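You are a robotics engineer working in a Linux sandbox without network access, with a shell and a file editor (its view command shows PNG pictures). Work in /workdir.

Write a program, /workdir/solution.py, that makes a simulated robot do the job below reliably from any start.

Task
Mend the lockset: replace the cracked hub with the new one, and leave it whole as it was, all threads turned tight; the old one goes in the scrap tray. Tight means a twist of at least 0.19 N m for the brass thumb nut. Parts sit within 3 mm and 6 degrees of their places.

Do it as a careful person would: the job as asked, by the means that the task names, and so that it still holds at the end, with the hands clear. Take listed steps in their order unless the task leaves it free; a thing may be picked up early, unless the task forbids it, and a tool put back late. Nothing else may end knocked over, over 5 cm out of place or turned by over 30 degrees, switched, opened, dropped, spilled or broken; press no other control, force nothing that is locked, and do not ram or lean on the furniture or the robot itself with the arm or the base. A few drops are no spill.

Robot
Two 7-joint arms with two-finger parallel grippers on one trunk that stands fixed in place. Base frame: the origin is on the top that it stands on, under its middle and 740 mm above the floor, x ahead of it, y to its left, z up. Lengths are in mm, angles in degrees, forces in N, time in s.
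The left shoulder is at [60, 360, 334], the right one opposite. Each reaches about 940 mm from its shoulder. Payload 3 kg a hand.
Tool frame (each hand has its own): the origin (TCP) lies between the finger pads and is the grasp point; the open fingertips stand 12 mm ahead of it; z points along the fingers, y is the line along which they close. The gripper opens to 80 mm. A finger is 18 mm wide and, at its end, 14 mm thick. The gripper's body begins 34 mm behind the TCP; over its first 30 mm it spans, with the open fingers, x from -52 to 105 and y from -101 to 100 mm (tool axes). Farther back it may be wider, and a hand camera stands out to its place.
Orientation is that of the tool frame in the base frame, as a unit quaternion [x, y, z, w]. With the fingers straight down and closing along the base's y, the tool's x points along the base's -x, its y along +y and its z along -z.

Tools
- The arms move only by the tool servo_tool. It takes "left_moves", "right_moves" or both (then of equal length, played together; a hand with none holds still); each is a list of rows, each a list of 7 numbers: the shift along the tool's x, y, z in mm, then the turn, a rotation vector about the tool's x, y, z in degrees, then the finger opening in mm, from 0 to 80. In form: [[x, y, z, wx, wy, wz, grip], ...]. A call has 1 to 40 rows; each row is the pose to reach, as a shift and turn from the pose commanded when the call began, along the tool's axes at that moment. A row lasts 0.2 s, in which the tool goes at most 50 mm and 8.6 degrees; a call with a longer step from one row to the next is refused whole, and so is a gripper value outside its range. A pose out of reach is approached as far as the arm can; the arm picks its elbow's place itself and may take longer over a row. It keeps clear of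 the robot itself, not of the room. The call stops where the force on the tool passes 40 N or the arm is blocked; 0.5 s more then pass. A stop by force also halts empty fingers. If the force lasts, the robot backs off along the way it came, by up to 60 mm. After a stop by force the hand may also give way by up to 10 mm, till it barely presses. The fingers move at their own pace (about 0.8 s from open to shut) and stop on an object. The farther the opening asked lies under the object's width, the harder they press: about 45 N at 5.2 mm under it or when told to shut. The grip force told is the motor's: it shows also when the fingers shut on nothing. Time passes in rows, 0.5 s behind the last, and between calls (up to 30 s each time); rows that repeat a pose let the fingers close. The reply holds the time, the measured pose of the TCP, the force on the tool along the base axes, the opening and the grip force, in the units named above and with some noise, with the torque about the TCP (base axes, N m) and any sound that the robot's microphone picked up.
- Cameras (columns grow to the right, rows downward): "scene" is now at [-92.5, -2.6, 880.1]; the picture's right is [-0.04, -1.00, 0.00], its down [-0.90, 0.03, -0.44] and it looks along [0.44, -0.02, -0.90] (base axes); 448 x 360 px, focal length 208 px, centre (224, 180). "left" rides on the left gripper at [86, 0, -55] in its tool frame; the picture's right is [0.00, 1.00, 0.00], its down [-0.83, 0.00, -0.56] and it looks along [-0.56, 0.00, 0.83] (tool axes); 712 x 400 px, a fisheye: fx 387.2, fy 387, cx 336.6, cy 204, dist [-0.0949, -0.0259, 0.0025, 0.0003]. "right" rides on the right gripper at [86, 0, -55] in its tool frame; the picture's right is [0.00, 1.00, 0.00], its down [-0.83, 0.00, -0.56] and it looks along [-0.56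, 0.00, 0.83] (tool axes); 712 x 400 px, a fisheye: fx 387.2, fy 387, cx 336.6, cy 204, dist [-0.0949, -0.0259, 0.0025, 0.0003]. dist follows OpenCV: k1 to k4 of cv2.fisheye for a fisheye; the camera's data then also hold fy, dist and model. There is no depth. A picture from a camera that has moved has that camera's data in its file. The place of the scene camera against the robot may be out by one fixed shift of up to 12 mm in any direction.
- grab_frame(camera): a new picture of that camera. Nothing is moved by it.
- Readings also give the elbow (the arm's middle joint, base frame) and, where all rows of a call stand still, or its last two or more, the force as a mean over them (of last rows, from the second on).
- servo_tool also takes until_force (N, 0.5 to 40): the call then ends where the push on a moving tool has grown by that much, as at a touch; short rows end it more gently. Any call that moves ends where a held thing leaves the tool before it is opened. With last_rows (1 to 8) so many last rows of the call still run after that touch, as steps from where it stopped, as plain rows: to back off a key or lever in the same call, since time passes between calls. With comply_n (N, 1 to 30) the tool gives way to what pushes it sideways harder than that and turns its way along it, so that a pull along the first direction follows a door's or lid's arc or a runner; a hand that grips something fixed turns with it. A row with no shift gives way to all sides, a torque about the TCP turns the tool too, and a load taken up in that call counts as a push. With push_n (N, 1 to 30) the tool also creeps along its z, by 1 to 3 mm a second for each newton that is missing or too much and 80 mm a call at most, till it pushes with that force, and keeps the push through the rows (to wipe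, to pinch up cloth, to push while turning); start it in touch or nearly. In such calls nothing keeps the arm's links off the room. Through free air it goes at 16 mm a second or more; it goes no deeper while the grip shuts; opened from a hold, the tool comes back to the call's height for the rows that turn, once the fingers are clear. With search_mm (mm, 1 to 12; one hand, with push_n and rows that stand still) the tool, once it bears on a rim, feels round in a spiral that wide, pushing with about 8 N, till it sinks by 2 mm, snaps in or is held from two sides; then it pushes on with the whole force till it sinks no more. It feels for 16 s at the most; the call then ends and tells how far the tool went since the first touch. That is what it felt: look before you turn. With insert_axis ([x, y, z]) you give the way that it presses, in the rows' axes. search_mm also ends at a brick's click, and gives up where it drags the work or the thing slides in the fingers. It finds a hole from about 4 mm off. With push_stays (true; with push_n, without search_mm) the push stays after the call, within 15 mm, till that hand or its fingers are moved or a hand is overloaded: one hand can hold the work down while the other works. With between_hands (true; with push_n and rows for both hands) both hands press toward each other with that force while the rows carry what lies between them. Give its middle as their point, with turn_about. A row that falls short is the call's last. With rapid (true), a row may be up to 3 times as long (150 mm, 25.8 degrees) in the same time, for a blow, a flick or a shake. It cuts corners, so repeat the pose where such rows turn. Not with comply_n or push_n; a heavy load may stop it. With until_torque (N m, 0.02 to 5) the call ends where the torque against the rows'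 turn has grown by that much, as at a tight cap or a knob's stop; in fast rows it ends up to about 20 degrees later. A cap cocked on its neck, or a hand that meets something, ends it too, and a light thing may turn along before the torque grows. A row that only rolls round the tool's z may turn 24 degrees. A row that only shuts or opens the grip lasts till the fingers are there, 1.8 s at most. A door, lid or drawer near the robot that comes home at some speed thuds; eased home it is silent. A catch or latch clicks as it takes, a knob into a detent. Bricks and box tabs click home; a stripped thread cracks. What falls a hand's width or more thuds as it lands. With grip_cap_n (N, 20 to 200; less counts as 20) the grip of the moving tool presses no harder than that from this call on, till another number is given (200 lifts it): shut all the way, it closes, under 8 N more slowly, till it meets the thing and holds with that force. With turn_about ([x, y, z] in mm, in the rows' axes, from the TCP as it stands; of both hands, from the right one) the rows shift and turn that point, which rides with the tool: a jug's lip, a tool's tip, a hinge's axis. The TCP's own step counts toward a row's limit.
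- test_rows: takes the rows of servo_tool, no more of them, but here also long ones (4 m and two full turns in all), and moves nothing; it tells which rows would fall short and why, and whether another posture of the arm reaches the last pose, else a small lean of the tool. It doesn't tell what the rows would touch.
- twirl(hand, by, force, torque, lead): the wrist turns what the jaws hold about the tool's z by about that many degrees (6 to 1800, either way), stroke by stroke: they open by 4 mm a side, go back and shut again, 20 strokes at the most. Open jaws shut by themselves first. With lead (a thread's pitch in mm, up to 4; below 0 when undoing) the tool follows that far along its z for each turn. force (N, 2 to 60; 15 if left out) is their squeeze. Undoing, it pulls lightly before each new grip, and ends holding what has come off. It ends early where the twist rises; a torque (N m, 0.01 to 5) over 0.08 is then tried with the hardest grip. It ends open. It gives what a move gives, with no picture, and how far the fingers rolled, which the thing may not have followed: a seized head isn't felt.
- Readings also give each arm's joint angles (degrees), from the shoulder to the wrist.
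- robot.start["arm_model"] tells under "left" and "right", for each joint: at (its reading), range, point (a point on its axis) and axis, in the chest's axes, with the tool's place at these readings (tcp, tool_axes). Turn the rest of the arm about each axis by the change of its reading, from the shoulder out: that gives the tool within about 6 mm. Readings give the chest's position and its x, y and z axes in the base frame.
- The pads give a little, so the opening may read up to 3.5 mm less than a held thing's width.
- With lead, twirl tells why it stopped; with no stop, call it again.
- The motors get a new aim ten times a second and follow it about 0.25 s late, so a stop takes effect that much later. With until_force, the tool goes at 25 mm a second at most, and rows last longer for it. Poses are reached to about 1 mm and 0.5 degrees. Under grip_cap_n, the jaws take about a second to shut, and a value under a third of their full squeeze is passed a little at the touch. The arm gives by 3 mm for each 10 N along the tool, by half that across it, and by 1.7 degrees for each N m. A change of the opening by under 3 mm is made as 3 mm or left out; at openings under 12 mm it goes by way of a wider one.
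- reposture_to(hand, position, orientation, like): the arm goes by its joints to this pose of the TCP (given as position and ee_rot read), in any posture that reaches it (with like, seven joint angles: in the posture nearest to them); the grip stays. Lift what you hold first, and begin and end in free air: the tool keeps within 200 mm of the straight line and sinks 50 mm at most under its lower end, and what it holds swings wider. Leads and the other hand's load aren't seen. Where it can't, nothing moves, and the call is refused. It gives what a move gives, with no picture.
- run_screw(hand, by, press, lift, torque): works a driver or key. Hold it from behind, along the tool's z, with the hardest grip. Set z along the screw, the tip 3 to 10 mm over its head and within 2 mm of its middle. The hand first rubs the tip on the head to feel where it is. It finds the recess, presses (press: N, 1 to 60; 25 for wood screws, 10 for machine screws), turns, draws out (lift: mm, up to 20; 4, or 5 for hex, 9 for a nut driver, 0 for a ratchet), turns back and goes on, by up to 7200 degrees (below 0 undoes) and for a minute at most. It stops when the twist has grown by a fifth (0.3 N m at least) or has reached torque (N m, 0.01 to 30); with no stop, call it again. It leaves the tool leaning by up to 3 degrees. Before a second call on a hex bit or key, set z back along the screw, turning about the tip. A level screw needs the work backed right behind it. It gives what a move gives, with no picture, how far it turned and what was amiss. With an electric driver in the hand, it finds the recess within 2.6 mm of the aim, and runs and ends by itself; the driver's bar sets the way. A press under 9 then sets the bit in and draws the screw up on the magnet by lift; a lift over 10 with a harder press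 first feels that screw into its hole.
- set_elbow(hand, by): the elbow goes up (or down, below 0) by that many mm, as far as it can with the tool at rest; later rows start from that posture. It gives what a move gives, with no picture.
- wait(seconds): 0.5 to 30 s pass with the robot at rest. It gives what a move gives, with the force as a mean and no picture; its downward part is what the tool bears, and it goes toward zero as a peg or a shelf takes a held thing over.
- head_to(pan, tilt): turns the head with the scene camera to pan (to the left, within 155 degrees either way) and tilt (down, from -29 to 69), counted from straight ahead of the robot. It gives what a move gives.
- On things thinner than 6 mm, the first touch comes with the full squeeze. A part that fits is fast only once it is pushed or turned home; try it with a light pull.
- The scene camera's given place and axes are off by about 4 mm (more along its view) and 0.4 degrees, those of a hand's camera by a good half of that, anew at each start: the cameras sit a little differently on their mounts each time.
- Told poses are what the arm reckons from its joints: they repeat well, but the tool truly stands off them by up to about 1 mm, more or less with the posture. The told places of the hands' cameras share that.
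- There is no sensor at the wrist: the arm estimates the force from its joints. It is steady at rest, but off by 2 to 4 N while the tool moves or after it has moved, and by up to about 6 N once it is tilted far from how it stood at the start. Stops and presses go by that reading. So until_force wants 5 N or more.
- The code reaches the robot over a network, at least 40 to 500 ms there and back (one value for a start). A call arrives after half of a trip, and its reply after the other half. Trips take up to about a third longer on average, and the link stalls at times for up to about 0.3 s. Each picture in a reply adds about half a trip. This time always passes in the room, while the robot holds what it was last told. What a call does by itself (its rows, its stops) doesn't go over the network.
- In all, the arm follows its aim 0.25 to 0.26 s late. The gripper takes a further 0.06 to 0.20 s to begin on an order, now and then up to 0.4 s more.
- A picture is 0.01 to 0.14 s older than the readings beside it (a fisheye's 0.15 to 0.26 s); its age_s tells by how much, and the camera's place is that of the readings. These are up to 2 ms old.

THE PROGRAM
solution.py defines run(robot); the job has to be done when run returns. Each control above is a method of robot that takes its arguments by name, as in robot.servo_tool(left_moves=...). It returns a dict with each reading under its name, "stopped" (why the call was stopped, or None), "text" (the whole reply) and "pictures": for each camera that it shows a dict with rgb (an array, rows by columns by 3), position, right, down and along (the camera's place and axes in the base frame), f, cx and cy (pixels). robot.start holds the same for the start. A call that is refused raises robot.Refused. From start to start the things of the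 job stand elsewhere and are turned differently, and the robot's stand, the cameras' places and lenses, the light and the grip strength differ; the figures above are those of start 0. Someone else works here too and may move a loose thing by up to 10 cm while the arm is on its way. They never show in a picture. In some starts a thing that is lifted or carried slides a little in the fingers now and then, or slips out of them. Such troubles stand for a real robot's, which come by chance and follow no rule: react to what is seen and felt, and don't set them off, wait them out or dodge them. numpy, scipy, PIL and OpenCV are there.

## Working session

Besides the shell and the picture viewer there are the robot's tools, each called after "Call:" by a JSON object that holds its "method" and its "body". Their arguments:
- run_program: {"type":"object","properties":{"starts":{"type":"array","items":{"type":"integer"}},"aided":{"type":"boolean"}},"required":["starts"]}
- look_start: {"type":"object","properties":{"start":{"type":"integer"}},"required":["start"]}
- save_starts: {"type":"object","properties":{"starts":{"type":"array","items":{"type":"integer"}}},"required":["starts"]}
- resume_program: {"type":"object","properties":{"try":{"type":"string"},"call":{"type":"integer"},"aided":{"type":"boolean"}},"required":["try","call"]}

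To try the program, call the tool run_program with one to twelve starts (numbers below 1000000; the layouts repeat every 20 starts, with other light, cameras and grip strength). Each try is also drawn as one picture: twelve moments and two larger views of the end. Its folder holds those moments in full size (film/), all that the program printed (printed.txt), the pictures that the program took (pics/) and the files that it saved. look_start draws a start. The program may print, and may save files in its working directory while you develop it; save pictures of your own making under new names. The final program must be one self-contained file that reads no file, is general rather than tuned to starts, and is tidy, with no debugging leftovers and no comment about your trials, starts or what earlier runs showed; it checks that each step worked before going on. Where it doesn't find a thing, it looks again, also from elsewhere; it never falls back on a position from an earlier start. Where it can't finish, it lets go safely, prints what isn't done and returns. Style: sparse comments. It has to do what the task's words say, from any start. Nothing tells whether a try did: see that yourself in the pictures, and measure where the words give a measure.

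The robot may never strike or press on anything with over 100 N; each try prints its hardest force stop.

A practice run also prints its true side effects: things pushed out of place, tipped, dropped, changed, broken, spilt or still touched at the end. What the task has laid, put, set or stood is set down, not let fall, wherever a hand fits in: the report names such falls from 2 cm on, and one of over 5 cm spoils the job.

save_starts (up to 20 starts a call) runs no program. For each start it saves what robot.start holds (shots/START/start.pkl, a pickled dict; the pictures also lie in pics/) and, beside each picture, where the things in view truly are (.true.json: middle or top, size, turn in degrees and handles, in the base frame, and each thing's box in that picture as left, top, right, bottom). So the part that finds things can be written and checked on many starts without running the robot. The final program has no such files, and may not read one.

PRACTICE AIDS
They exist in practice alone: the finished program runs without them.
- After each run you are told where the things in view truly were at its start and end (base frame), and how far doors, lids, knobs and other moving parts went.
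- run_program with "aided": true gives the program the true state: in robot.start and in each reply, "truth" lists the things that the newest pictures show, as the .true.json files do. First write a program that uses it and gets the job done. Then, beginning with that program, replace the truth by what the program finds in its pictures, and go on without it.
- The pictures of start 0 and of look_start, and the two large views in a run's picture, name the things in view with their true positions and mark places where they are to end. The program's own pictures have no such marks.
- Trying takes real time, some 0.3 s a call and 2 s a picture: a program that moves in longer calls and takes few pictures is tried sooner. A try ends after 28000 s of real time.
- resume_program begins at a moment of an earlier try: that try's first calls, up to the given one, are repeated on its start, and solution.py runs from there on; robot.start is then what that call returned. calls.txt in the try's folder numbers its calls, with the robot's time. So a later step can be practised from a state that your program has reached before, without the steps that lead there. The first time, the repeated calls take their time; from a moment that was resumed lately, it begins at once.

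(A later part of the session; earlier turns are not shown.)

```bash
cd /workdir; cat src/a_vision.py src/b_parts.py
```

```text
"""Mend a rim lock: strip it, scrap the cracked hub, fit the new one and build the lock up again."""
import cv2
import numpy as np
from scipy.optimize import least_squares
from scipy.spatial.transform import Rotation


class Failed(Exception):
    pass


class Lost(Failed):
    pass


# A pose is x, y, z, the yaw, and the lean about x and y (mm, degrees).

def pose(x=0.0, y=0.0, z=0.0, yaw=0.0):
    return np.array([x, y, z, yaw, 0.0, 0.0])


def wrap(angle, period=360.0):
    return (angle + period / 2) % period - period / 2


def spin(x, y, z):
    return cv2.Rodrigues(np.radians([x, y, z]))[0]


def axes_of(p):
    return spin(p[4], p[5], 0.0) @ spin(0.0, 0.0, p[3])


def pose_of(point, axes):
    up = axes[:, 2]
    sine = np.hypot(up[0], up[1]) + 1e-12
    lean = np.array([-up[1], up[0]]) / sine * np.degrees(np.arctan2(sine, up[2]))
    flat = spin(*lean, 0.0).T @ axes
    return np.r_[point, np.degrees(np.arctan2(flat[1, 0], flat[0, 0])), lean]


def compose(a, b):
    return pose_of(a[:3] + axes_of(a) @ b[:3], axes_of(a) @ axes_of(b))


def inverse(p):
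    return pose_of(-axes_of(p).T @ p[:3], axes_of(p).T)


def upright(p, z=None):
    return pose(p[0], p[1], p[2] if z is None else z, p[3])


def apart(a, b):
    return np.hypot(a[0] - b[0], a[1] - b[1])


# An outline is rows of point, anticlockwise tangent and polarity (1 lighter inside, -1 darker, 0 either).

def placed(shape, p):
    axes = axes_of(p)
    return np.c_[shape[:, :3] @ axes.T + p[:3], shape[:, 3:6] @ axes.T, shape[:, 6]]


def seen_from(outline, p, eye):
    return placed(outline((eye - p[:3]) @ axes_of(p)), p)


def line(a, b, n, sign=0):
    a, b = np.array(a, float), np.array(b, float)
    t = (np.arange(n)[:, None] + 1) / (n + 1)
    return np.c_[a + t * (b - a), np.tile((b - a) / np.linalg.norm(b - a), (n, 1)), np.full(n, sign)]


def path(corners, z, n, sign=0):
    return np.vstack([line((*a, z), (*b, z), n, sign) for a, b in zip(corners, corners[1:])])


def arc(x, y, z, r, n, sign=0, middle=0.0, half=180.0):
    a = np.radians(middle + half * ((2 * np.arange(n) + 1) / n - 1))
    return np.c_[x + r * np.cos(a), y + r * np.sin(a), np.full(n, z), -np.sin(a), np.cos(a), np.zeros(n), np.full(n, sign)]


def bearing(x, y, eye):
    return np.degrees(np.arctan2(eye[1] - y, eye[0] - x))


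def flanks(x, y, r, z0, z1, eye, n):
    a = np.radians(bearing(x, y, eye))
    b = np.arccos(min(r / apart((x, y), eye), 1.0))
    left, right = [(x + r * np.cos(t), y + r * np.sin(t)) for t in (a + b, a - b)]
    return np.vstack([line((*left, z0), (*left, z1), n), line((*right, z1), (*right, z0), n)])


def slab(x, y, z0, z1, eye, n, sign=0):
    """Silhouette of a box with half sides x and y: the lower edge of the sides in view, else the upper."""
    corners = [(-x, -y), (x, -y), (x, y), (-x, y), (-x, -y)]
    facing = [eye[1] < -y, eye[0] > x, eye[1] > y, eye[0] < -x]
    return np.vstack([path(corners[k:k + 2], z0 if facing[k] else z1, n, sign) for k in range(4)])


def contour(x, y, profile, eye, n, sign=0, middle=0.0, half=180.0):
    """Silhouette of a convex turned body given as (radius, z) pairs; angles count from its far side."""
    r, z = np.array(profile, float).T
    eye = eye - [x, y, 0]
    sight = np.array([0, 0, z.mean()]) - eye
    distance = np.linalg.norm(sight)
    sight /= distance
    side = np.cross([0, 0, 1], sight)
    side /= np.linalg.norm(side)
    a = np.radians(middle + half * ((2 * np.arange(n) + 1) / n - 1))[:, None]
    normal = np.cos(a) * np.cross(sight, side) + np.sin(a) * side
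    for _ in range(4):
        flat = np.hypot(normal[:, 0], normal[:, 1])[:, None]
        k = np.argmax(flat * r + normal[:, 2:] * z, axis=1)
        points = np.c_[normal[:, :2] / flat * r[k, None], z[k]]
        normal = normal - sight * (normal * (points - eye)).sum(1)[:, None] / distance
    tangent = np.cross(normal, points - eye)
    return np.c_[points + [x, y, 0], tangent / np.linalg.norm(tangent, axis=1, keepdims=True), np.full(n, sign)]


class View:
    """A picture with its camera; the mount corrects the camera's told pose (mm, degrees, its own axes)."""

    def __init__(self, picture, mount=np.zeros(6)):
        self.picture = picture
        self.image = cv2.GaussianBlur(np.asarray(picture['rgb'], np.float32), (0, 0), 0.6)
        self.remount(mount)

    def remount(self, mount):
        told = np.array([self.picture[k] for k in ('right', 'down', 'along')], float)
        self.eye = np.array(self.picture['position'], float) + mount[:3] @ told
        self.axes = spin(*mount[3:]) @ told

    def pixels(self, points):
        c, q = self.picture, (points - self.eye) @ self.axes.T
        if 'dist' in c:
            r = np.hypot(q[..., 0], q[..., 1]) + 1e-9
            t = np.minimum(np.arctan2(r, q[..., 2]), 1.3)
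            scale = t * np.polyval([*c['dist'][::-1], 1.0], t * t) / r
        else:
            scale = 1 / np.maximum(q[..., 2], 1.0)
        return q[..., :2] * scale[..., None] * [c['f'], c.get('fy', c['f'])] + [c['cx'], c['cy']]

    def sees(self, uv):
        c, (h, w) = self.picture, self.image.shape[:2]
        inside = (uv[..., 0] > 3) & (uv[..., 0] < w - 4) & (uv[..., 1] > 3) & (uv[..., 1] < h - 4)
        if 'dist' in c:
            inside &= np.hypot(uv[..., 0] - c['cx'], uv[..., 1] - c['cy']) < 0.84 * c['f']
        return inside

    def colours(self, uv):
        uv = uv.astype(np.float32)
        return cv2.remap(self.image, uv[..., 0], uv[..., 1], cv2.INTER_LINEAR, borderMode=cv2.BORDER_REPLICATE)

    def plan(self, centre, z, half, cell):
        """The picture laid on the level z, in cells along x and y round the centre, and where it is in view."""
        steps = np.arange(-half, half + 1) * cell
        x, y = np.meshgrid(centre[0] + steps, centre[1] + steps, indexing='ij')
        uv = self.pixels(np.stack([x, y, np.full_like(x, z)], -1))
        return self.colours(uv), self.sees(uv)

    def edges(self, shape, reach):
        """The nearest strong edge across each outline point: its pixel, normal and strength."""
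        uv = self.pixels(shape[:, :3])
        along = self.pixels(shape[:, :3] + 0.3 * shape[:, 3:6]) - uv
        along /= np.linalg.norm(along, axis=1, keepdims=True) + 1e-9
        normal = along[:, ::-1] * [-1, 1]
        steps = np.arange(-reach - 1.5, reach + 1.6, 0.5)
        across = uv[:, None] + steps[:, None] * normal[:, None]
        profile = sum(self.colours(across + k * along[:, None]) for k in (-1, 0, 1)) / 3
        change = (profile[:, 2:] - profile[:, :-2]) / np.sqrt(profile.mean(2)[:, 1:-1, None] + 25) * 10
        strength = np.linalg.norm(change, axis=2) / np.sqrt(3)
        strength *= np.where(shape[:, 6:7] * change.sum(2) > 0, 0.1, 1.0)
        inner = strength[:, 1:-1]
        peak = (inner >= strength[:, :-2]) & (inner >= strength[:, 2:])
        best = np.argmax(peak * np.sqrt(inner) * np.exp(-0.5 * (steps[2:-2] / reach) ** 2), axis=1)
        rows = np.arange(len(uv))
        a, b, c = (strength[rows, best + k] for k in range(3))
        offset = steps[best + 2] + 0.5 * np.clip((a - c) / (2 * (a - 2 * b + c) - 1e-9), -1, 1)
        return uv + offset[:, None] * normal, normal, b * peak[rows, best] * self.sees(uv)


def solve(views, model, start, slack, reaches=(6, 4, 3, 2, 2)):
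    """Fit model(parameters, view) to the edges; slack is how far each parameter is trusted (0: fixed).
    Returns the parameters and the share of the outline that lies on an edge, all directions counting alike."""
    start, slack = np.array(start, float), np.array(slack, float)
    free, x = np.flatnonzero(slack), start.copy()
    prior = 1 / slack[free] ** 2
    for reach in reaches:
        found = [view.edges(model(x, view), reach) for view in views]
        weight = np.concatenate([np.clip((strength - 1.5) / 6, 0, 1) for _, _, strength in found])

        def misfit(p):
            return np.concatenate([((view.pixels(model(p, view)[:, :3]) - uv) * normal).sum(1)
                                   for view, (uv, normal, _) in zip(views, found)])

        error = misfit(x)
        slope = np.stack([(misfit(x + 0.01 * np.eye(len(x))[k]) - error) / 0.01 for k in free], 1)
        step = np.zeros(len(free))
        for spread in reach * np.array([1, 0.6, 0.4, 0.3, 0.3]):
            w = weight / (1 + ((error + slope @ step) / spread) ** 2) ** 2
            step = -np.linalg.solve(slope.T @ (slope * w[:, None]) + np.diag(prior),
                                    slope.T @ (w * error) + prior * (x - start)[free])
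        x[free] += step
    seen = np.concatenate([view.sees(uv) for view, (uv, _, _) in zip(views, found)])
    normals = np.vstack([normal for _, normal, _ in found])
    hit = (np.abs(misfit(x)) < 1.0) & (weight > 0.2)
    expected = (normals.T * np.where(seen, 1.0, 0.3)) @ normals + 1e-6 * np.eye(2)
    return x, np.trace(np.linalg.solve(expected, normals[hit].T @ normals[hit])) / 2


def refine(views, outline, start, slack):
    return solve(views, lambda p, view: seen_from(outline, p, view.eye), start, slack)


def edge_field(view, centre, z, half, cell):
    image, seen = view.plan(centre, z, half, cell)
    image = 20 * np.sqrt(cv2.GaussianBlur(image, (0, 0), 0.6) + 25)
    gx, gy = (cv2.Sobel(image, cv2.CV_32F, *order) / 8 for order in ((0, 1), (1, 0)))
    xx, yy, xy = (gx * gx).mean(2), (gy * gy).mean(2), (gx * gy).mean(2)
    power = xx + yy + 16
    field = [(xx - yy) / power, 2 * xy / power, gx.mean(2) / np.sqrt(power), gy.mean(2) / np.sqrt(power)]
    return np.array([cv2.GaussianBlur(f * seen, (0, 0), 0.8) for f in field], np.float32)


def candidates(view, outline, guess, span, turns, cell, count):
    """The poses within span of the guess at which the outline best matches the picture's edges."""
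    n = int(span / cell)
    half = n + int((np.hypot(*seen_from(outline, guess, view.eye)[:, :2].T - guess[:2, None]).max() + 10) / cell)
    fields, scores = {}, np.zeros((len(turns), 2 * n + 1, 2 * n + 1), np.float32)
    for score, turn in zip(scores, turns):
        shape = seen_from(outline, guess + pose(yaw=turn), view.eye)[::2]
        level = 6.0 * np.round(shape[:, 2] / 6)
        a, b = ((view.eye + (p - view.eye) * ((level - view.eye[2]) / (p[:, 2] - view.eye[2]))[:, None])[:, :2]
                for p in (shape[:, :3], shape[:, :3] + 0.3 * shape[:, 3:6]))
        normals = ((b - a) / (np.linalg.norm(b - a, axis=1, keepdims=True) + 1e-9))[:, ::-1] * [1, -1]
        cells = np.clip(np.round((a - guess[:2]) / cell).astype(int) + half - n, 0, 2 * (half - n))
        for z, (i, j), (nx, ny), sign in zip(level, cells, normals.tolist(), shape[:, 6].tolist()):
            if z not in fields:
                fields[z] = edge_field(view, guess, z, half, cell)
            f = fields[z][:, i:i + 2 * n + 1, j:j + 2 * n + 1]
            score += -sign * nx * f[2] - sign * ny * f[3] if sign else (nx * nx - ny * ny) * f[0] + 2 * nx * ny * f[1]
    best = scores.max(0)
    peaks = np.argwhere(best >= cv2.dilate(best, np.ones((5, 5))))
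    peaks = sorted(peaks, key=lambda p: -best[p[0], p[1]])[:count]
    return [guess + pose((i - n) * cell, (j - n) * cell, 0, turns[scores[:, i, j].argmax()]) for i, j in peaks]


def matches(view, outline, guess, span, turns=(0,), slack=(3, 3, 0, 0, 0, 0)):
    """Fitted poses near the guess with their shares, the best first."""
    cell, count = (2.0, 6) if span > 20 else (1.0, 2)
    fits = [refine([view], outline, p, slack) for p in candidates(view, outline, guess, span, turns, cell, count)]
    return sorted(fits, key=lambda fit: -fit[1])


# The parts, each in its own frame with z = 0 at its foot; the lock's frame has z = 0 on the table.

BOARD_TOP = 12.0
STUDS = (36.0, -61.0), (-36.0, 61.0)
PIVOT = -19.5, 15.5
SPINDLE = 0.0, -32.0
KNOB_HEAD = [(14.2 + 13.3 * np.cos(t), 66.9 + 14.3 * np.sin(t)) for t in np.radians(np.linspace(-90, 90, 19))]


def knob_outline(eye):
    return contour(0, 0, KNOB_HEAD, eye, 70, 1)


def held_knob_outline(eye):
    sides = [line((x, y, a), (x, y, b), 16) for x, y, a, b in ((-4, 4, 18, 0), (-4, -4, 0, 18))]
    return np.vstack([contour(0, 0, KNOB_HEAD, eye, 24, 1, 180, 65), arc(0, 0, 32, 13.8, 20, 0, 180, 70),
                      *sides, path([(-4, 4), (-4, -4)], 0, 12)])


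def stand_outline(eye):
    return np.vstack([arc(0, 0, 36, 23.8, 60), arc(0, 0, 36, 9.4, 24), flanks(0, 0, 23.8, 2, 35, eye, 10),
                      arc(0, 0, 0, 23.8, 20, 0, bearing(0, 0, eye), 60)])


def rose_outline(eye):
    return np.vstack([arc(0, 0, 12.9, 10.5, 36), contour(0, 0, [(23, 0), (23, 9.6), (12, 12.9)], eye, 70)])


def nut_top(eye):
    return np.vstack([arc(0, 0, 14, 12.1, 48), arc(0, 0, 14, 2.7, 16, -1)])


def nut_outline(eye):
    return np.vstack([nut_top(eye), arc(0, 0, 4, 12.1, 20, 0, bearing(0, 0, eye), 70)])


def keyhole(z):
    return np.vstack([arc(7, 17, z, 4, 16, -1, 0, 140), path([(3, 18.4), (-10.9, 20.1)], z, 10, -1),
                      path([(-10.9, 20.1), (-10.9, 13.9)], z, 4, -1), path([(-10.9, 13.9), (3, 15.6)], z, 10, -1)])


def cover_outline(eye):
    holes = [arc(x, y, z, r, n, 0, bearing(x, y, eye) + side, 45) for z, side in ((3, 0), (0, 180))
             for (x, y), r, n in ((STUDS[0], 3.4, 4), (STUDS[1], 3.4, 4), (SPINDLE, 10.7, 10))]
    return np.vstack([slab(50, 75, 0, 3, eye, 26, -1), keyhole(17.5), *holes])


def lever_outline(eye):
    return np.vstack([path([(-6.7, -7), (-6.7, -58)], 11.5, 20), path([(-6.7, -58), (6.7, -58)], 11.5, 10),
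                      path([(6.7, -58), (6.7, -7)], 11.5, 20), arc(0, 0, 12.8, 7, 20, 0, 90, 115),
                      arc(0, 0, 12.8, 3.2, 16, -1)])


def hub_top(eye):
    return np.vstack([contour(0, 0, [(9.4, 28), (9.4, 37), (8.4, 38)], eye, 24, 0, 0, 85),
                      slab(4.25, 4.25, 38, 38, eye, 8, -1)])


def hub_outline(eye):
    arm = path([(11, -4.5), (24, -4.5), (24, 4.5), (11, 4.5)], 9.3, 7)
    return np.vstack([hub_top(eye), flanks(0, 0, 9.4, 14, 35, eye, 8), arm, placed(arm, pose(yaw=180))])


def stud_outline(eye):
    return np.vstack([contour(0, 0, [(2.5, 0), (2.5, 11), (1.5, 12)], eye, 12, 0, 0, 80), flanks(0, 0, 2.5, 1, 11, eye, 8)])


def covered_lock_outline(eye):
    return np.vstack([slab(50, 75, 43, 43, eye, 36), keyhole(57.5)])


def closed_lock_outline(eye):
    return np.vstack([covered_lock_outline(eye), *(seen_from(nut_top, pose(x, y, 43), eye) for x, y in STUDS)])


def whole_lock_outline(eye):
    return np.vstack([slab(50, 75, 12, 43, eye, 20, -1), closed_lock_outline(eye)[::2],
                      seen_from(knob_outline, pose(*SPINDLE, 23.5), eye)[::2]])


def open_lock_outline(eye):
    studs = [seen_from(stud_outline, pose(x, y, 43), eye) for x, y in STUDS]
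    return np.vstack([slab(50, 75, 40, 40, eye, 36), *studs])


def find_tray(view, guess, span):
    """The middle of the red tray, if all of it is in view."""
    cell = 3.0
    half = int(span / cell)
    image, seen = view.plan(guess, 28, half, cell)
    r, g, b = image.transpose(2, 0, 1) + 5
    red = cv2.morphologyEx(((r > 1.8 * g) & (g < 1.45 * b) & seen).astype(np.uint8), cv2.MORPH_CLOSE, np.ones((5, 5)))
    for blob in sorted(cv2.findContours(red, cv2.RETR_EXTERNAL, cv2.CHAIN_APPROX_NONE)[0], key=cv2.contourArea)[::-1]:
        (j, i), sides, _ = cv2.minAreaRect(blob)
        if 75 < min(sides) * cell < 120 and 95 < max(sides) * cell < 140:
            return pose(guess[0] + (i - half) * cell, guess[1] + (j - half) * cell, 16)
    return None
```

```bash
cd /workdir; cat src/c_hand.py src/z_dev.py
```

```text
CLEAR = 68.0  # what is carried keeps its foot this high, above everything in the lock
PITCH = 0.8
FLIP = np.array([-1.0, 1.0, -1.0])  # between the tool's axes and a pose's, whose z points up


class Hand:
    def __init__(self, robot, side, home, clear):
        model = robot.start['arm_model'][side]
        self.robot, self.side, self.home, self.clear = robot, side, home, clear
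        self.shoulder, self.limits = model['point'][0][:2], model['range'][6]
        self.sense = -np.sign(np.dot(model['axis'][6], model['tool_axes'][2]))
        self.mount, self.opening = np.zeros(6), 80.0
        self.load = self.hold = None
        self.read(robot.start)

    def read(self, reply):
        axes = Rotation.from_quat(reply[self.side + '_ee_rot']).as_matrix() * FLIP
        self.pose = pose_of(reply[self.side + '_position'], axes)
        self.wrist = reply[self.side + '_joint angles'][6]
        self.width = reply[self.side + '_gripper_width']
        if self.load and self.width < self.load.width - 4:
            part, self.load = self.load, None
            part.pose, part.place = upright(compose(self.pose, self.hold), BOARD_TOP), 'fallen'
            raise Failed(f'the {part.name} slipped out of the fingers')
        return reply['stopped']

    def play(self, rows, **options):
        rows = [[float(v) for v in (*row, self.opening)] for row in rows]
        return self.read(self.robot.servo_tool(**{self.side + '_moves': rows}, **options))

    def look(self):
        return View(self.robot.grab_frame(camera=self.side)['pictures'][self.side], self.mount)

    def grip(self, opening):
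        self.opening = opening
        self.play([np.zeros(6)])

    def holds(self, part):
        return abs(self.width - part.width) < 2.5

    def reaches(self, point):
        return 290 < apart(point, self.shoulder) < 740

    def turn_to(self, goal):
        """The turn to the goal's yaw that the wrist has room for."""
        swing = wrap(bearing(*self.shoulder, goal) - bearing(*self.shoulder, self.pose))
        turns = wrap(goal[3] - self.pose[3]) + np.array([0, -360, 360])
        wrist = self.wrist + self.sense * (turns - swing)
        return turns[np.argmin(np.abs(wrist - np.mean(self.limits)))]

    def move(self, goal, rest=0):
        """Go straight to a pose. Rows count from the measured pose, so a repeat corrects what is left."""
        step = goal - self.pose
        step[3] = self.turn_to(goal)
        if abs(step[3]) > 170:
            self.move(self.pose + step / 2)
            return self.move(goal, rest)
        n = int(max(np.linalg.norm(step[:3]) / (25 if self.load else 45), np.linalg.norm(step[3:]) / 8)) + 1
        ways = [compose(inverse(self.pose), self.pose + step * min(k / n, 1)) for k in range(1, n + rest + 1)]
        stopped = self.play([np.r_[way[:3] * FLIP, Rotation.from_matrix(axes_of(way)).as_rotvec(degrees=True) * FLIP]
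                             for way in ways])
        if stopped or np.linalg.norm(self.pose[:3] - goal[:3]) > 6 or abs(wrap(self.pose[3] - goal[3])) > 3:
            raise Failed(f'the {self.side} hand fell short of its goal')

    def glide(self, z, force):
        """Go slowly up or down to a height, and tell whether a touch ended it."""
        way = axes_of(self.pose)[2] * FLIP * (z - self.pose[2])
        n = min(int(np.linalg.norm(way) / 5) + 1, 40)
        return bool(self.play([np.r_[way * k / n, 0, 0, 0] for k in range(1, n + 1)], until_force=force))

    def floor(self):
        return max(self.clear, CLEAR - self.hold[2]) if self.load else self.clear

    def travel(self, goal, rest=0):
        """Go to a pose, or as near above it as clears the work."""
        floor = self.floor()
        if self.pose[2] < floor - 3:
            rise = axes_of(self.pose)[2] * FLIP * (floor - self.pose[2])
            n = int(np.linalg.norm(rise) / 25) + 1
            self.play([np.r_[rise * k / n, 0, 0, 0] for k in range(1, n + 1)])
        self.move(np.r_[goal[:2], max(goal[2], floor), goal[3:]], rest)

    def settle(self, goal):
        """Come down to just above a pose, lined up with it as closely as the arm allows."""
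        if self.pose[2] > goal[2] + 12:
            self.move(goal + pose(z=7))
        for above in (5, 4, 3):
            self.move(goal + pose(z=above))
            if apart(self.pose, goal) < 0.3:
                break

    def room(self, direction):
        """How far the hand can still turn anticlockwise (1) or clockwise (-1)."""
        return abs(self.limits[int(direction * self.sense > 0)] - self.wrist) - 14

    def roll(self, by, opening, lead=0.0, pace=23.5, **options):
        n = int(abs(by) / pace) + 1
        first = int(opening == self.opening)
        self.opening = opening
        return self.play([np.array([0, 0, -lead / 360, 0, 0, -1]) * by * k / n for k in range(first, n + 1)], **options)

    def twirl(self, **options):
        return self.read(self.robot.twirl(hand=self.side, force=30, **options))

    def park(self):
        self.travel(pose(self.shoulder[0] + 420, self.shoulder[1] * 1.4, 335, self.home / 3))




import pickle, time
np.set_printoptions(precision=2, suppress=True, linewidth=200)
def note(*a):
    print('  *', *[round(float(x), 2) if isinstance(x, (float, np.floating)) else x for x in a])
NAMES = ('hub', 'nut', 'lever', 'cover', 'rose', 'knob', 'scrap')
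class Logged:
    def __init__(s, robot, calls=0, pics=0):
        s.robot, s.start, s.Refused, s.calls, s.pics = robot, robot.start, robot.Refused, calls, pics
    def __getattr__(s, name):
        def call(**kw):
            r = getattr(s.robot, name)(**kw); s.calls += 1
            if name == 'grab_frame':
                s.pics += 1
                print(f'[{s.calls}] PIC', kw['camera'], '; '.join(f"{t['name'].split()[-1]} {[int(v) for v in t['centre']]} {t['yaw']:.0f} {t.get('tilt')}" for t in r.get('truth', []) if 'centre' in t and any(n in t['name'] for n in NAMES)))
                return r
            side = kw.get('hand') or ('left' if 'left_moves' in kw else 'right')
            rows = kw.get(side + '_moves')
            p = pose_of(r[side + '_position'], Rotation.from_quat(r[side + '_ee_rot']).as_matrix() * FLIP)
            extra = {k: v for k, v in kw.items() if not k.endswith('moves') and k != 'hand'}
            sounds = {k: v for k, v in r.items() if 'sound' in k and v} or [l for l in r['text'].split('\n') if 'sound' in l or 'heard' in l]
            print(f"[{s.calls}] {r['time_s']:.0f}s {side[0]} {name[:5]}", len(rows) if rows else '', extra or '', p.round(1), 'j7', round(r[side + '_joint angles'][6]), 'F', r[side + '_force'], 'w', r[side + '_gripper_width'], r[side + '_grip_force'], (r['stopped'] or '')[:150].replace('the commanded pose', '|').split('|')[0], sounds or '')
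            return r
        return call
def state(job):
    keep = lambda o: {k: v for k, v in vars(o).items() if k in ('pose', 'place', 'spot', 'mount', 'opening')}
    return dict(things=[keep(o) for o in (job.lock, job.stand, *job.parts, job.left, job.right)], tray=job.tray, calls=job.robot.calls)
def restore(job, s):
    for o, d in zip((job.lock, job.stand, *job.parts, job.left, job.right), s['things']):
        if isinstance(o, Hand): d = {k: v for k, v in d.items() if k != 'pose'}
        vars(o).update(d)
    job.tray, job.robot.calls = s['tray'], s['calls']
_carry = Job.carry_out
def _logged(job, step, *parts):
    job.k = getattr(job, 'k', -1) + 1
    if job.k < FIRST or job.k > LAST: return
    print('=== STEP', job.k, step.__name__, [p.name for p in parts], 'after call', job.robot.calls)
    pickle.dump(state(job), open(f'state{job.k}.pkl', 'wb'))
    _carry(job, step, *parts)
Job.carry_out = _logged
_init = Job.__init__
def _restored(job, robot):
    _init(job, robot)
    if STATE: restore(job, pickle.loads(STATE))
Job.__init__ = _restored
_run = run
def run(robot):
    _run(Logged(robot))
    print('\n' * 1500 + 'END')
FIRST, LAST, STATE = 0, 99, None
```

```bash
cd /workdir; cat src/d_job.py
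```

```text
class Thing:
    """Something to be found. period is its symmetry in degrees (0: round), over the hand's pose for a close look."""

    def __init__(self, name, outline, period, over):
        self.name, self.outline, self.period, self.over = name, outline, period, over
        self.pose = None

    def fits(self, view, guess, span, swing):
        turns = np.arange(-swing, swing + 1, 5) if self.period else (0,)
        return matches(view, self.outline, guess, span, turns, (3, 3, 0, 3 if self.period else 0, 0, 0))


class Part(Thing):
    """A part of the lock: its seat, how it is gripped, how deep it goes in, and the room it takes on the board."""

    def __init__(self, name, outline, period, seat, grip, width, gap, depth, room):
        super().__init__(name, outline, period, grip)
        self.seat, self.width, self.gap, self.depth, self.room = seat, width, gap, depth, room
        self.place, self.spot = 'lock', None


class Job:
    def __init__(self, robot):
        self.robot = robot
        self.left, self.right = Hand(robot, 'left', 0, 135), Hand(robot, 'right', 90, 85)
        self.lock = Thing('lock', whole_lock_outline, 360, pose(0, -15, 125, 90))
        self.stand = Thing('stand', stand_outline, 0, pose())
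        self.tray = None
        self.knob = Part('knob', knob_outline, 0, pose(*SPINDLE, 23.5), pose(z=68.5), 53, 76, 30.5, None)
        self.rose = Part('rose', rose_outline, 0, pose(*SPINDLE, 43), pose(z=14, yaw=90), 45.2, 58, 11, (48, 30))
        self.nuts = [Part('nut', nut_outline, 0, pose(*stud, 43), pose(z=14.5, yaw=90), 23.9, 33, 7, (36, 24))
                     for stud in STUDS]
        self.cover = Part('cover', cover_outline, 360, pose(z=40), pose(0, 17, 17, 180), 17.8, 32, 15, (58, 83))
        self.lever = Part('lever', lever_outline, 360, pose(*PIVOT, 26), pose(0, -13, 15, 90), 13.3, 22, 12.5, (30, 64))
        self.old_hub, self.new_hub = (Part(name, hub_outline, 180, pose(*SPINDLE, 16), pose(z=36, yaw=90), 18.5, 32, 9,
                                           (45, 45)) for name in ('cracked hub', 'new hub'))
        self.parts = [self.cover, self.lever, self.rose, *self.nuts, self.old_hub, self.new_hub, self.knob]

    def steps(self):
        return [('find the lock', self.find_lock),
                ('take the knob off', self.strip, self.knob),
                ('find the new hub and the tray', self.survey),
                *((f'take the {part.name} off', self.strip, part) for part in (self.rose, *self.nuts, self.cover, self.lever)),
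                ('scrap the cracked hub', self.scrap),
                *((f'fit the {part.name}', self.fit, part) for part in (self.new_hub, self.lever, self.cover)),
                *(step for nut in self.nuts for step in (('put a nut on', self.fit, nut), ('tighten it', self.tighten, nut))),
                ('fit the rose', self.fit, self.rose),
                ('fit the knob', self.fit, self.knob)]

    def hand_for(self, part):
        return self.left if part is self.knob else self.right

    # Looking

    def find_lock(self):
        hand = self.left
        self.right.park()
        scene = View(self.robot.grab_frame(camera='scene')['pictures']['scene'])
        guesses = candidates(scene, whole_lock_outline, pose(400), 400, np.arange(0, 360, 10), 4.0, 1)
        for guess in guesses + [pose(350, y) for y in (100, 300, -100)]:
            hand.travel(pose(guess[0], guess[1], 300), rest=2)
            found, share = matches(hand.look(), whole_lock_outline, guess, 130, np.arange(0, 360, 5), (5, 5, 5, 3, 0, 0))[0]
            note('lock', guess, found, share)
            if share > 0.45:
                self.lock.pose = upright(found, 0)
                return self.calibrate(hand, 150)
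        raise Failed('the lock is not to be seen')

    def calibrate(self, hand, height):
        """Work out how the hand's camera really sits, from several views of the closed lock."""
        views, marks = [], []
        corners = slab(50, 75, 43, 43, np.zeros(3), 2)
        for ahead, aside, up, turn in ((0, 0, 70, 0), (0, -55, 0, 0), (0, 55, 0, 0), (-10, 0, 0, 60), (-10, 0, 0, -90)):
            facing = pose(*self.lock.pose[:2], height + up, hand.home + hand.sense * turn)
            hand.travel(compose(facing, pose(ahead, aside)), rest=2)
            view = hand.look()
            found, share = matches(view, closed_lock_outline, self.lock.pose, 25, (-4, 0, 4), (5, 5, 5, 3, 0.5, 0.5))[0]
            note('calib', found, share)
            if share > 0.35:
                views.append(view)
                marks.append(view.pixels(placed(corners, found)[:, :3]))
        if len(views) < 4:
            raise Failed(f'the {hand.side} camera does not show the lock clearly')

        def model(p, view):
            view.remount(p[6:])
            return seen_from(closed_lock_outline, p[:6], view.eye)

        def misfit(p):
            for view in views:
                view.remount(p[6:])
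            points = placed(corners, p[:6])[:, :3]
            return np.r_[np.ravel([view.pixels(points) - uv for view, uv in zip(views, marks)]), 10 * p[[2, 4, 5]]]

        rough = least_squares(misfit, np.r_[self.lock.pose, hand.mount], loss='soft_l1').x
        rough[2] = 0
        fitted, share = solve(views, model, rough, (3, 3, 0, 1, 0.1, 0.1, 3, 3, 3, 0.5, 0.5, 0.5))
        note('mount', rough, fitted, share)
        if share < 0.45:
            raise Failed(f'the views of the {hand.side} camera do not agree')
        self.lock.pose, hand.mount = upright(fitted), fitted[6:]
        for part in self.parts:
            if part.place == 'lock':
                part.pose = compose(self.lock.pose, part.seat)

    def overview(self, hand, point, turn=0):
        facing = pose(point[0], point[1], 240, hand.home + hand.sense * turn)
        hand.travel(compose(facing, pose(-70)), rest=2)
        return hand.look()

    def lookouts(self, hand, guess):
        """Where to look for something, and from which side: where it was first, then all over the board."""
        board = [compose(self.lock.pose, pose(0, y)) for y in (-170, 130, -280)]
        board = [point for point in board if 330 < apart(point, hand.shoulder) < 640]
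        return [(guess, 0), (guess, -50)] + [(point, 0) for point in board]

    def search(self, hand, thing, wrong=()):
        known = [part.pose for part in self.parts if part is not thing and part.place == 'board'] + list(wrong)
        for point, turn in self.lookouts(hand, thing.pose):
            view = self.overview(hand, point, turn)
            for found, share in thing.fits(view, pose(*point[:2], *thing.pose[2:4]), 170, thing.period / 2):
                note('search', thing.name, found, share)
                x, y = compose(inverse(self.lock.pose), found)[:2]
                elsewhere = thing is not self.lock and (abs(x) > 180 or abs(y) > 410 or any(apart(found, p) < 12 for p in known))
                if share > 0.5 and not elsewhere:
                    thing.pose = found
                    return
        raise Lost(f'the {thing.name} is not to be seen')

    def over(self, hand, thing):
        """The hand's pose for gripping a thing, or for a close look at it."""
        goal = compose(thing.pose, thing.over)
        period = {self.new_hub: 90, self.old_hub: 180, self.cover: 180, self.lever: 180}.get(thing, 360)
        best = self.lock.pose[3] + (65 if thing is self.new_hub else thing.over[3])
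        return pose(*goal[:3], best + wrap(goal[3] - best, period))

    def locate(self, hand, thing):
        """Measure a thing from close above it; where it isn't there, search for it."""
        wrong = []
        for _ in range(6):
            hand.travel(self.over(hand, thing), rest=2)
            before = thing.pose
            found, share = thing.fits(hand.look(), before, 12, 10)[0]
            note('locate', thing.name, found, found - before, share)
            if share < 0.45:
                self.search(hand, thing, wrong)
                wrong.append(thing.pose)
                continue
            thing.pose = found
            if apart(found, before) < 5 and abs(found[3] - before[3]) < 6:
                return
        raise Failed(f'the {thing.name} is not where it seemed to be')

    def locate_tray(self, hand):
        for point, turn in self.lookouts(hand, self.tray):
            found = find_tray(self.overview(hand, point, turn), point, 260)
            note('tray', found)
            if found is not None:
                self.tray = found
                return
        raise Failed('the scrap tray is not to be seen')

    def survey(self):
        hand, hub = self.right, self.new_hub
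        self.left.park()
        hub.place = 'board'
        self.calibrate(hand, 125)
        hub.pose = compose(self.lock.pose, pose(0, -170, BOARD_TOP))
        self.search(hand, hub)
        self.tray = compose(self.lock.pose, pose(0, -250))
        self.locate_tray(hand)
        for part in (self.cover, self.lever, self.rose, *self.nuts):
            part.spot = self.free_spot(part)

    def free_spot(self, part, blocked=()):
        """The nearest place on the board with room for the part and the fingers round it."""
        taken = [(self.lock.pose, (66, 92)), (self.tray, (72, 72)), (self.stand.pose, (60, 60))]
        taken += [(p, part.room) for p in blocked]
        taken += [(other.pose if other.place == 'board' else other.spot, other.room) for other in self.parts
                  if other is not part and (other.place == 'board' or other.spot is not None)]
        taken = [(compose(inverse(self.lock.pose), p), np.add(room, part.room)) for p, room in taken]
        grid = [(x, y) for x in range(-136, 121, 4) for y in range(-320, 321, 8)]
        for x, y in sorted(grid, key=lambda p: np.hypot(*p)):
            if all(abs(x - p[0]) >= room[0] or abs(y - p[1]) >= room[1] for p, room in taken):
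                spot = compose(self.lock.pose, pose(x, y, BOARD_TOP))
                if 330 < apart(spot, self.right.shoulder) < 740 and apart(spot, self.left.shoulder) > 210:
                    return spot
        raise Failed(f'there is no room for the {part.name} on the board')

    def check_hold(self, hand):
        """Measure how the part lies in the fingers, and tell whether it has stayed as it was gripped."""
        part, view = hand.load, hand.look()
        outline = held_knob_outline if part is self.knob else part.outline

        def model(slip, view):
            return seen_from(outline, compose(compose(hand.pose, slip), hand.hold), view.eye)

        slip, share = solve([view], model, np.zeros(6), (1, 0.5, 0, 1.5 if part.period else 0, 0, 0))
        note('hold', part.name, slip, share, *solve([view], model, np.zeros(6), (2, 1, 2, 1.5, 1, 2), (9, 6, 4, 3, 2, 2)))
        if share < 0.35 or abs(slip[0]) > 1.6:
            return False
        hand.hold = compose(slip, hand.hold)
        return True

    # Handling

    def close_on(self, hand, part):
        hand.opening = part.gap
        self.locate(hand, part)
        goal = self.over(hand, part)
        if hand.pose[2] > goal[2] + 24:
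            hand.move(goal + pose(z=20))
        hand.move(goal + pose(z=17))
        if hand.glide(goal[2], 10) and hand.pose[2] > goal[2] + 2:
            raise Failed(f'the fingers met something beside the {part.name}')
        hand.grip(0)
        if not hand.holds(part):
            raise Failed(f'the fingers missed the {part.name}')

    def pick(self, hand, part):
        self.close_on(hand, part)
        point = compose(inverse(hand.pose), compose(part.pose, part.over))
        point[1] = 0
        if part in (self.cover, self.lever):
            point[3] -= wrap(point[3], 180)
        hand.hold = compose(point, inverse(part.over))
        if part in self.nuts and part.place == 'lock':
            self.unscrew(hand, part)
            hand.hold = inverse(part.over)
        stuck_in = part.place in ('lock', 'stand')
        hand.load, part.place = part, 'hand'
        if stuck_in and hand.glide(hand.pose[2] + part.depth + 3, 20):
            raise Failed(f'the {part.name} does not come free')

    def release(self, hand, place):
        part, hand.load = hand.load, None
        part.pose, part.place = upright(compose(hand.pose, hand.hold)), place
        hand.grip(part.gap)

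    def lower_onto(self, hand, spot):
        """Lower the load until it touches, and tell whether that was at the spot's height."""
        goal = upright(compose(spot, inverse(hand.hold)))
        hand.travel(goal)
        touched = hand.glide(goal[2] - 7, 9)
        note('touch', hand.pose - goal)
        return touched and hand.pose[2] < goal[2] + 9

    def put_aside(self, hand):
        part, blocked = hand.load, []
        if part is self.knob:
            spot = pose(*self.stand.pose[:2], 16, self.lock.pose[3])
            if not self.lower_onto(hand, spot):
                raise Failed('the knob does not go into its stand')
            self.release(hand, 'stand')
            part.pose[2] = spot[2]
            return
        if part.spot is None:
            part.spot = self.free_spot(part)
        while not self.lower_onto(hand, part.spot):
            blocked.append(part.spot)
            part.spot = self.free_spot(part, blocked)
        self.release(hand, 'board')
        part.pose[2] = BOARD_TOP

    def unscrew(self, hand, nut):
        turned = 0
        while turned < 5.5 * 360:
            stroke = hand.room(1)
            hand.roll(stroke, 0, PITCH)
            turned += stroke
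            hand.roll(-hand.room(-1), nut.gap)
        for _ in range(3):
            hand.twirl(by=-900, lead=-PITCH)
            if hand.holds(nut):
                hand.opening = 0
                return
        raise Failed('a nut does not come off its stud')

    def insert(self, hand, seat):
        """Lower the load into its seat, feeling for the way in where it catches."""
        part = hand.load
        goal = upright(compose(seat, inverse(hand.hold)))
        hand.settle(goal + pose(z=part.depth))
        hand.glide(goal[2] - 6, 11)
        for options in ({}, {'search_mm': 2.5}, {'search_mm': 4}):
            note('insert', part.name, hand.pose - goal)
            if hand.pose[2] < goal[2] + 1.5:
                return True
            hand.play([np.zeros(6)] * 6, push_n=12, **options)
        note('insert', part.name, hand.pose - goal)
        return hand.pose[2] < goal[2] + 1.5

    def seat_for(self, hand, part):
        """Where the part has to go, measured on what it goes onto."""
        if part in (self.new_hub, self.lever, self.cover):
            self.lock.outline = open_lock_outline
            self.locate(hand, self.lock)
            return compose(self.lock.pose, part.seat)
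        seat = compose(self.lock.pose, part.seat)
        if part in self.nuts:
            peg, z = Thing('stud', stud_outline, 0, pose(yaw=hand.home)), 43
        else:
            peg, z = Thing('hub', hub_top, 90, pose(yaw=hand.home)), 16
        for turn in (0, 45, -45):
            hand.travel(seat + pose(yaw=hand.home + turn), rest=2)
            found, share = peg.fits(hand.look(), upright(seat, z), 4, 5)[0]
            note('peg', peg.name, found, found - seat, share)
            if share > 0.55:
                return upright(found, seat[2] + (5 if part in self.nuts else 0))
        self.lock.outline = covered_lock_outline
        self.locate(hand, self.lock)
        raise Failed(f'the {peg.name} is not to be seen')

    def confirm(self, hand, part, seat):
        hand.travel(self.over(hand, part), rest=2)
        found, share = part.fits(hand.look(), seat, 5, 5)[0]
        note('confirm', part.name, found, found - seat, share)
        if share < 0.4 or apart(found, seat) > 2.2 or abs(found[3] - seat[3]) > 4:
            raise Failed(f'the {part.name} does not sit as it should')
        part.pose = found

    # The steps

    def strip(self, part):
        hand = self.hand_for(part)
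        if part is self.knob and self.stand.pose is None:
            self.stand.pose = compose(self.lock.pose, pose(100, 300, BOARD_TOP))
            self.locate(hand, self.stand)
        if part.place not in ('board', 'stand'):
            self.pick(hand, part)
            self.put_aside(hand)

    def scrap(self):
        hand, hub = self.right, self.old_hub
        self.pick(hand, hub)
        self.locate_tray(hand)
        hand.travel(pose(*self.tray[:2], 0, hand.home))
        if not self.lower_onto(hand, pose(*self.tray[:3], compose(hand.pose, hand.hold)[3])):
            raise Failed('the cracked hub does not reach the floor of the tray')
        self.release(hand, 'tray')
        hub.spot = None

    def fit(self, part):
        hand = self.hand_for(part)
        if part.place == 'lock':
            self.strip(part)
        if part is self.knob:
            self.right.park()
        seat = self.seat_for(hand, part)
        self.pick(hand, part)
        if part is self.new_hub:
            seat[3] += 180 * (abs(wrap(compose(seat, inverse(hand.hold))[3] - 135)) > 90)
        # The hub goes in turned a little, so that its arm clears the latch.
        askew = pose(yaw=-5 if part is self.new_hub else 0)
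        hand.travel(upright(compose(upright(seat + askew, CLEAR + 7), inverse(hand.hold))), rest=2)
        if not self.check_hold(hand):
            raise Failed(f'the {part.name} has slid in the fingers')
        if not self.insert(hand, seat + askew):
            raise Failed(f'the {part.name} does not go in')
        if askew[3]:
            hand.roll(-askew[3], 0)
        self.release(hand, 'lock')
        part.pose = seat
        self.confirm(hand, part, seat)

    def tighten(self, nut):
        hand = self.right
        self.close_on(hand, nut)
        seat = compose(self.lock.pose, nut.seat)
        for _ in range(14):
            lead = PITCH if hand.pose[2] > seat[2] + nut.over[2] else 0
            if hand.roll(-hand.room(-1), 0, lead, until_torque=0.2):
                nut.pose[2] = seat[2]
                hand.grip(nut.gap)
                if 'torque' in (hand.twirl(by=90, torque=0.28, lead=PITCH) or ''):
                    break
                hand.roll(min(60, hand.room(1)), nut.gap)
                if hand.roll(-60, 0, pace=4, until_torque=0.26):
                    break
            hand.roll(hand.room(1), nut.gap)
        else:
            raise Failed('a nut does not come tight')
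        hand.grip(nut.gap)
        self.confirm(hand, nut, nut.pose)

    def recover(self):
        """Get the hands empty and clear of the work."""
        for hand in (self.left, self.right):
            if hand.load:
                self.put_aside(hand)
            elif hand.opening == 0:
                hand.grip(min(hand.width + 10, 80))
            if hand.pose[2] < hand.clear - 3:
                hand.travel(upright(hand.pose))

    def carry_out(self, step, *parts):
        for tries_left in range(4, -1, -1):
            try:
                self.recover()
                return step(*parts)
            except Failed as trouble:
                if not tries_left or isinstance(trouble, Lost):
                    raise
                print(f'Trying again: {trouble}.')

    def withdraw(self):
        for action in (self.recover, self.left.park, self.right.park):
            try:
                action()
            except (Failed, self.robot.Refused) as trouble:
                print(f'While withdrawing: {trouble}.')


def run(robot):
    job = Job(robot)
    steps = job.steps()
    try:
        while steps:
            job.carry_out(*steps[0][1:])
            steps.pop(0)
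        print('The lock is mended.')
    except (Failed, robot.Refused) as trouble:
        print(f'Stopped: {trouble}. Not done: {", ".join(step[0] for step in steps)}.')
    job.withdraw()
```

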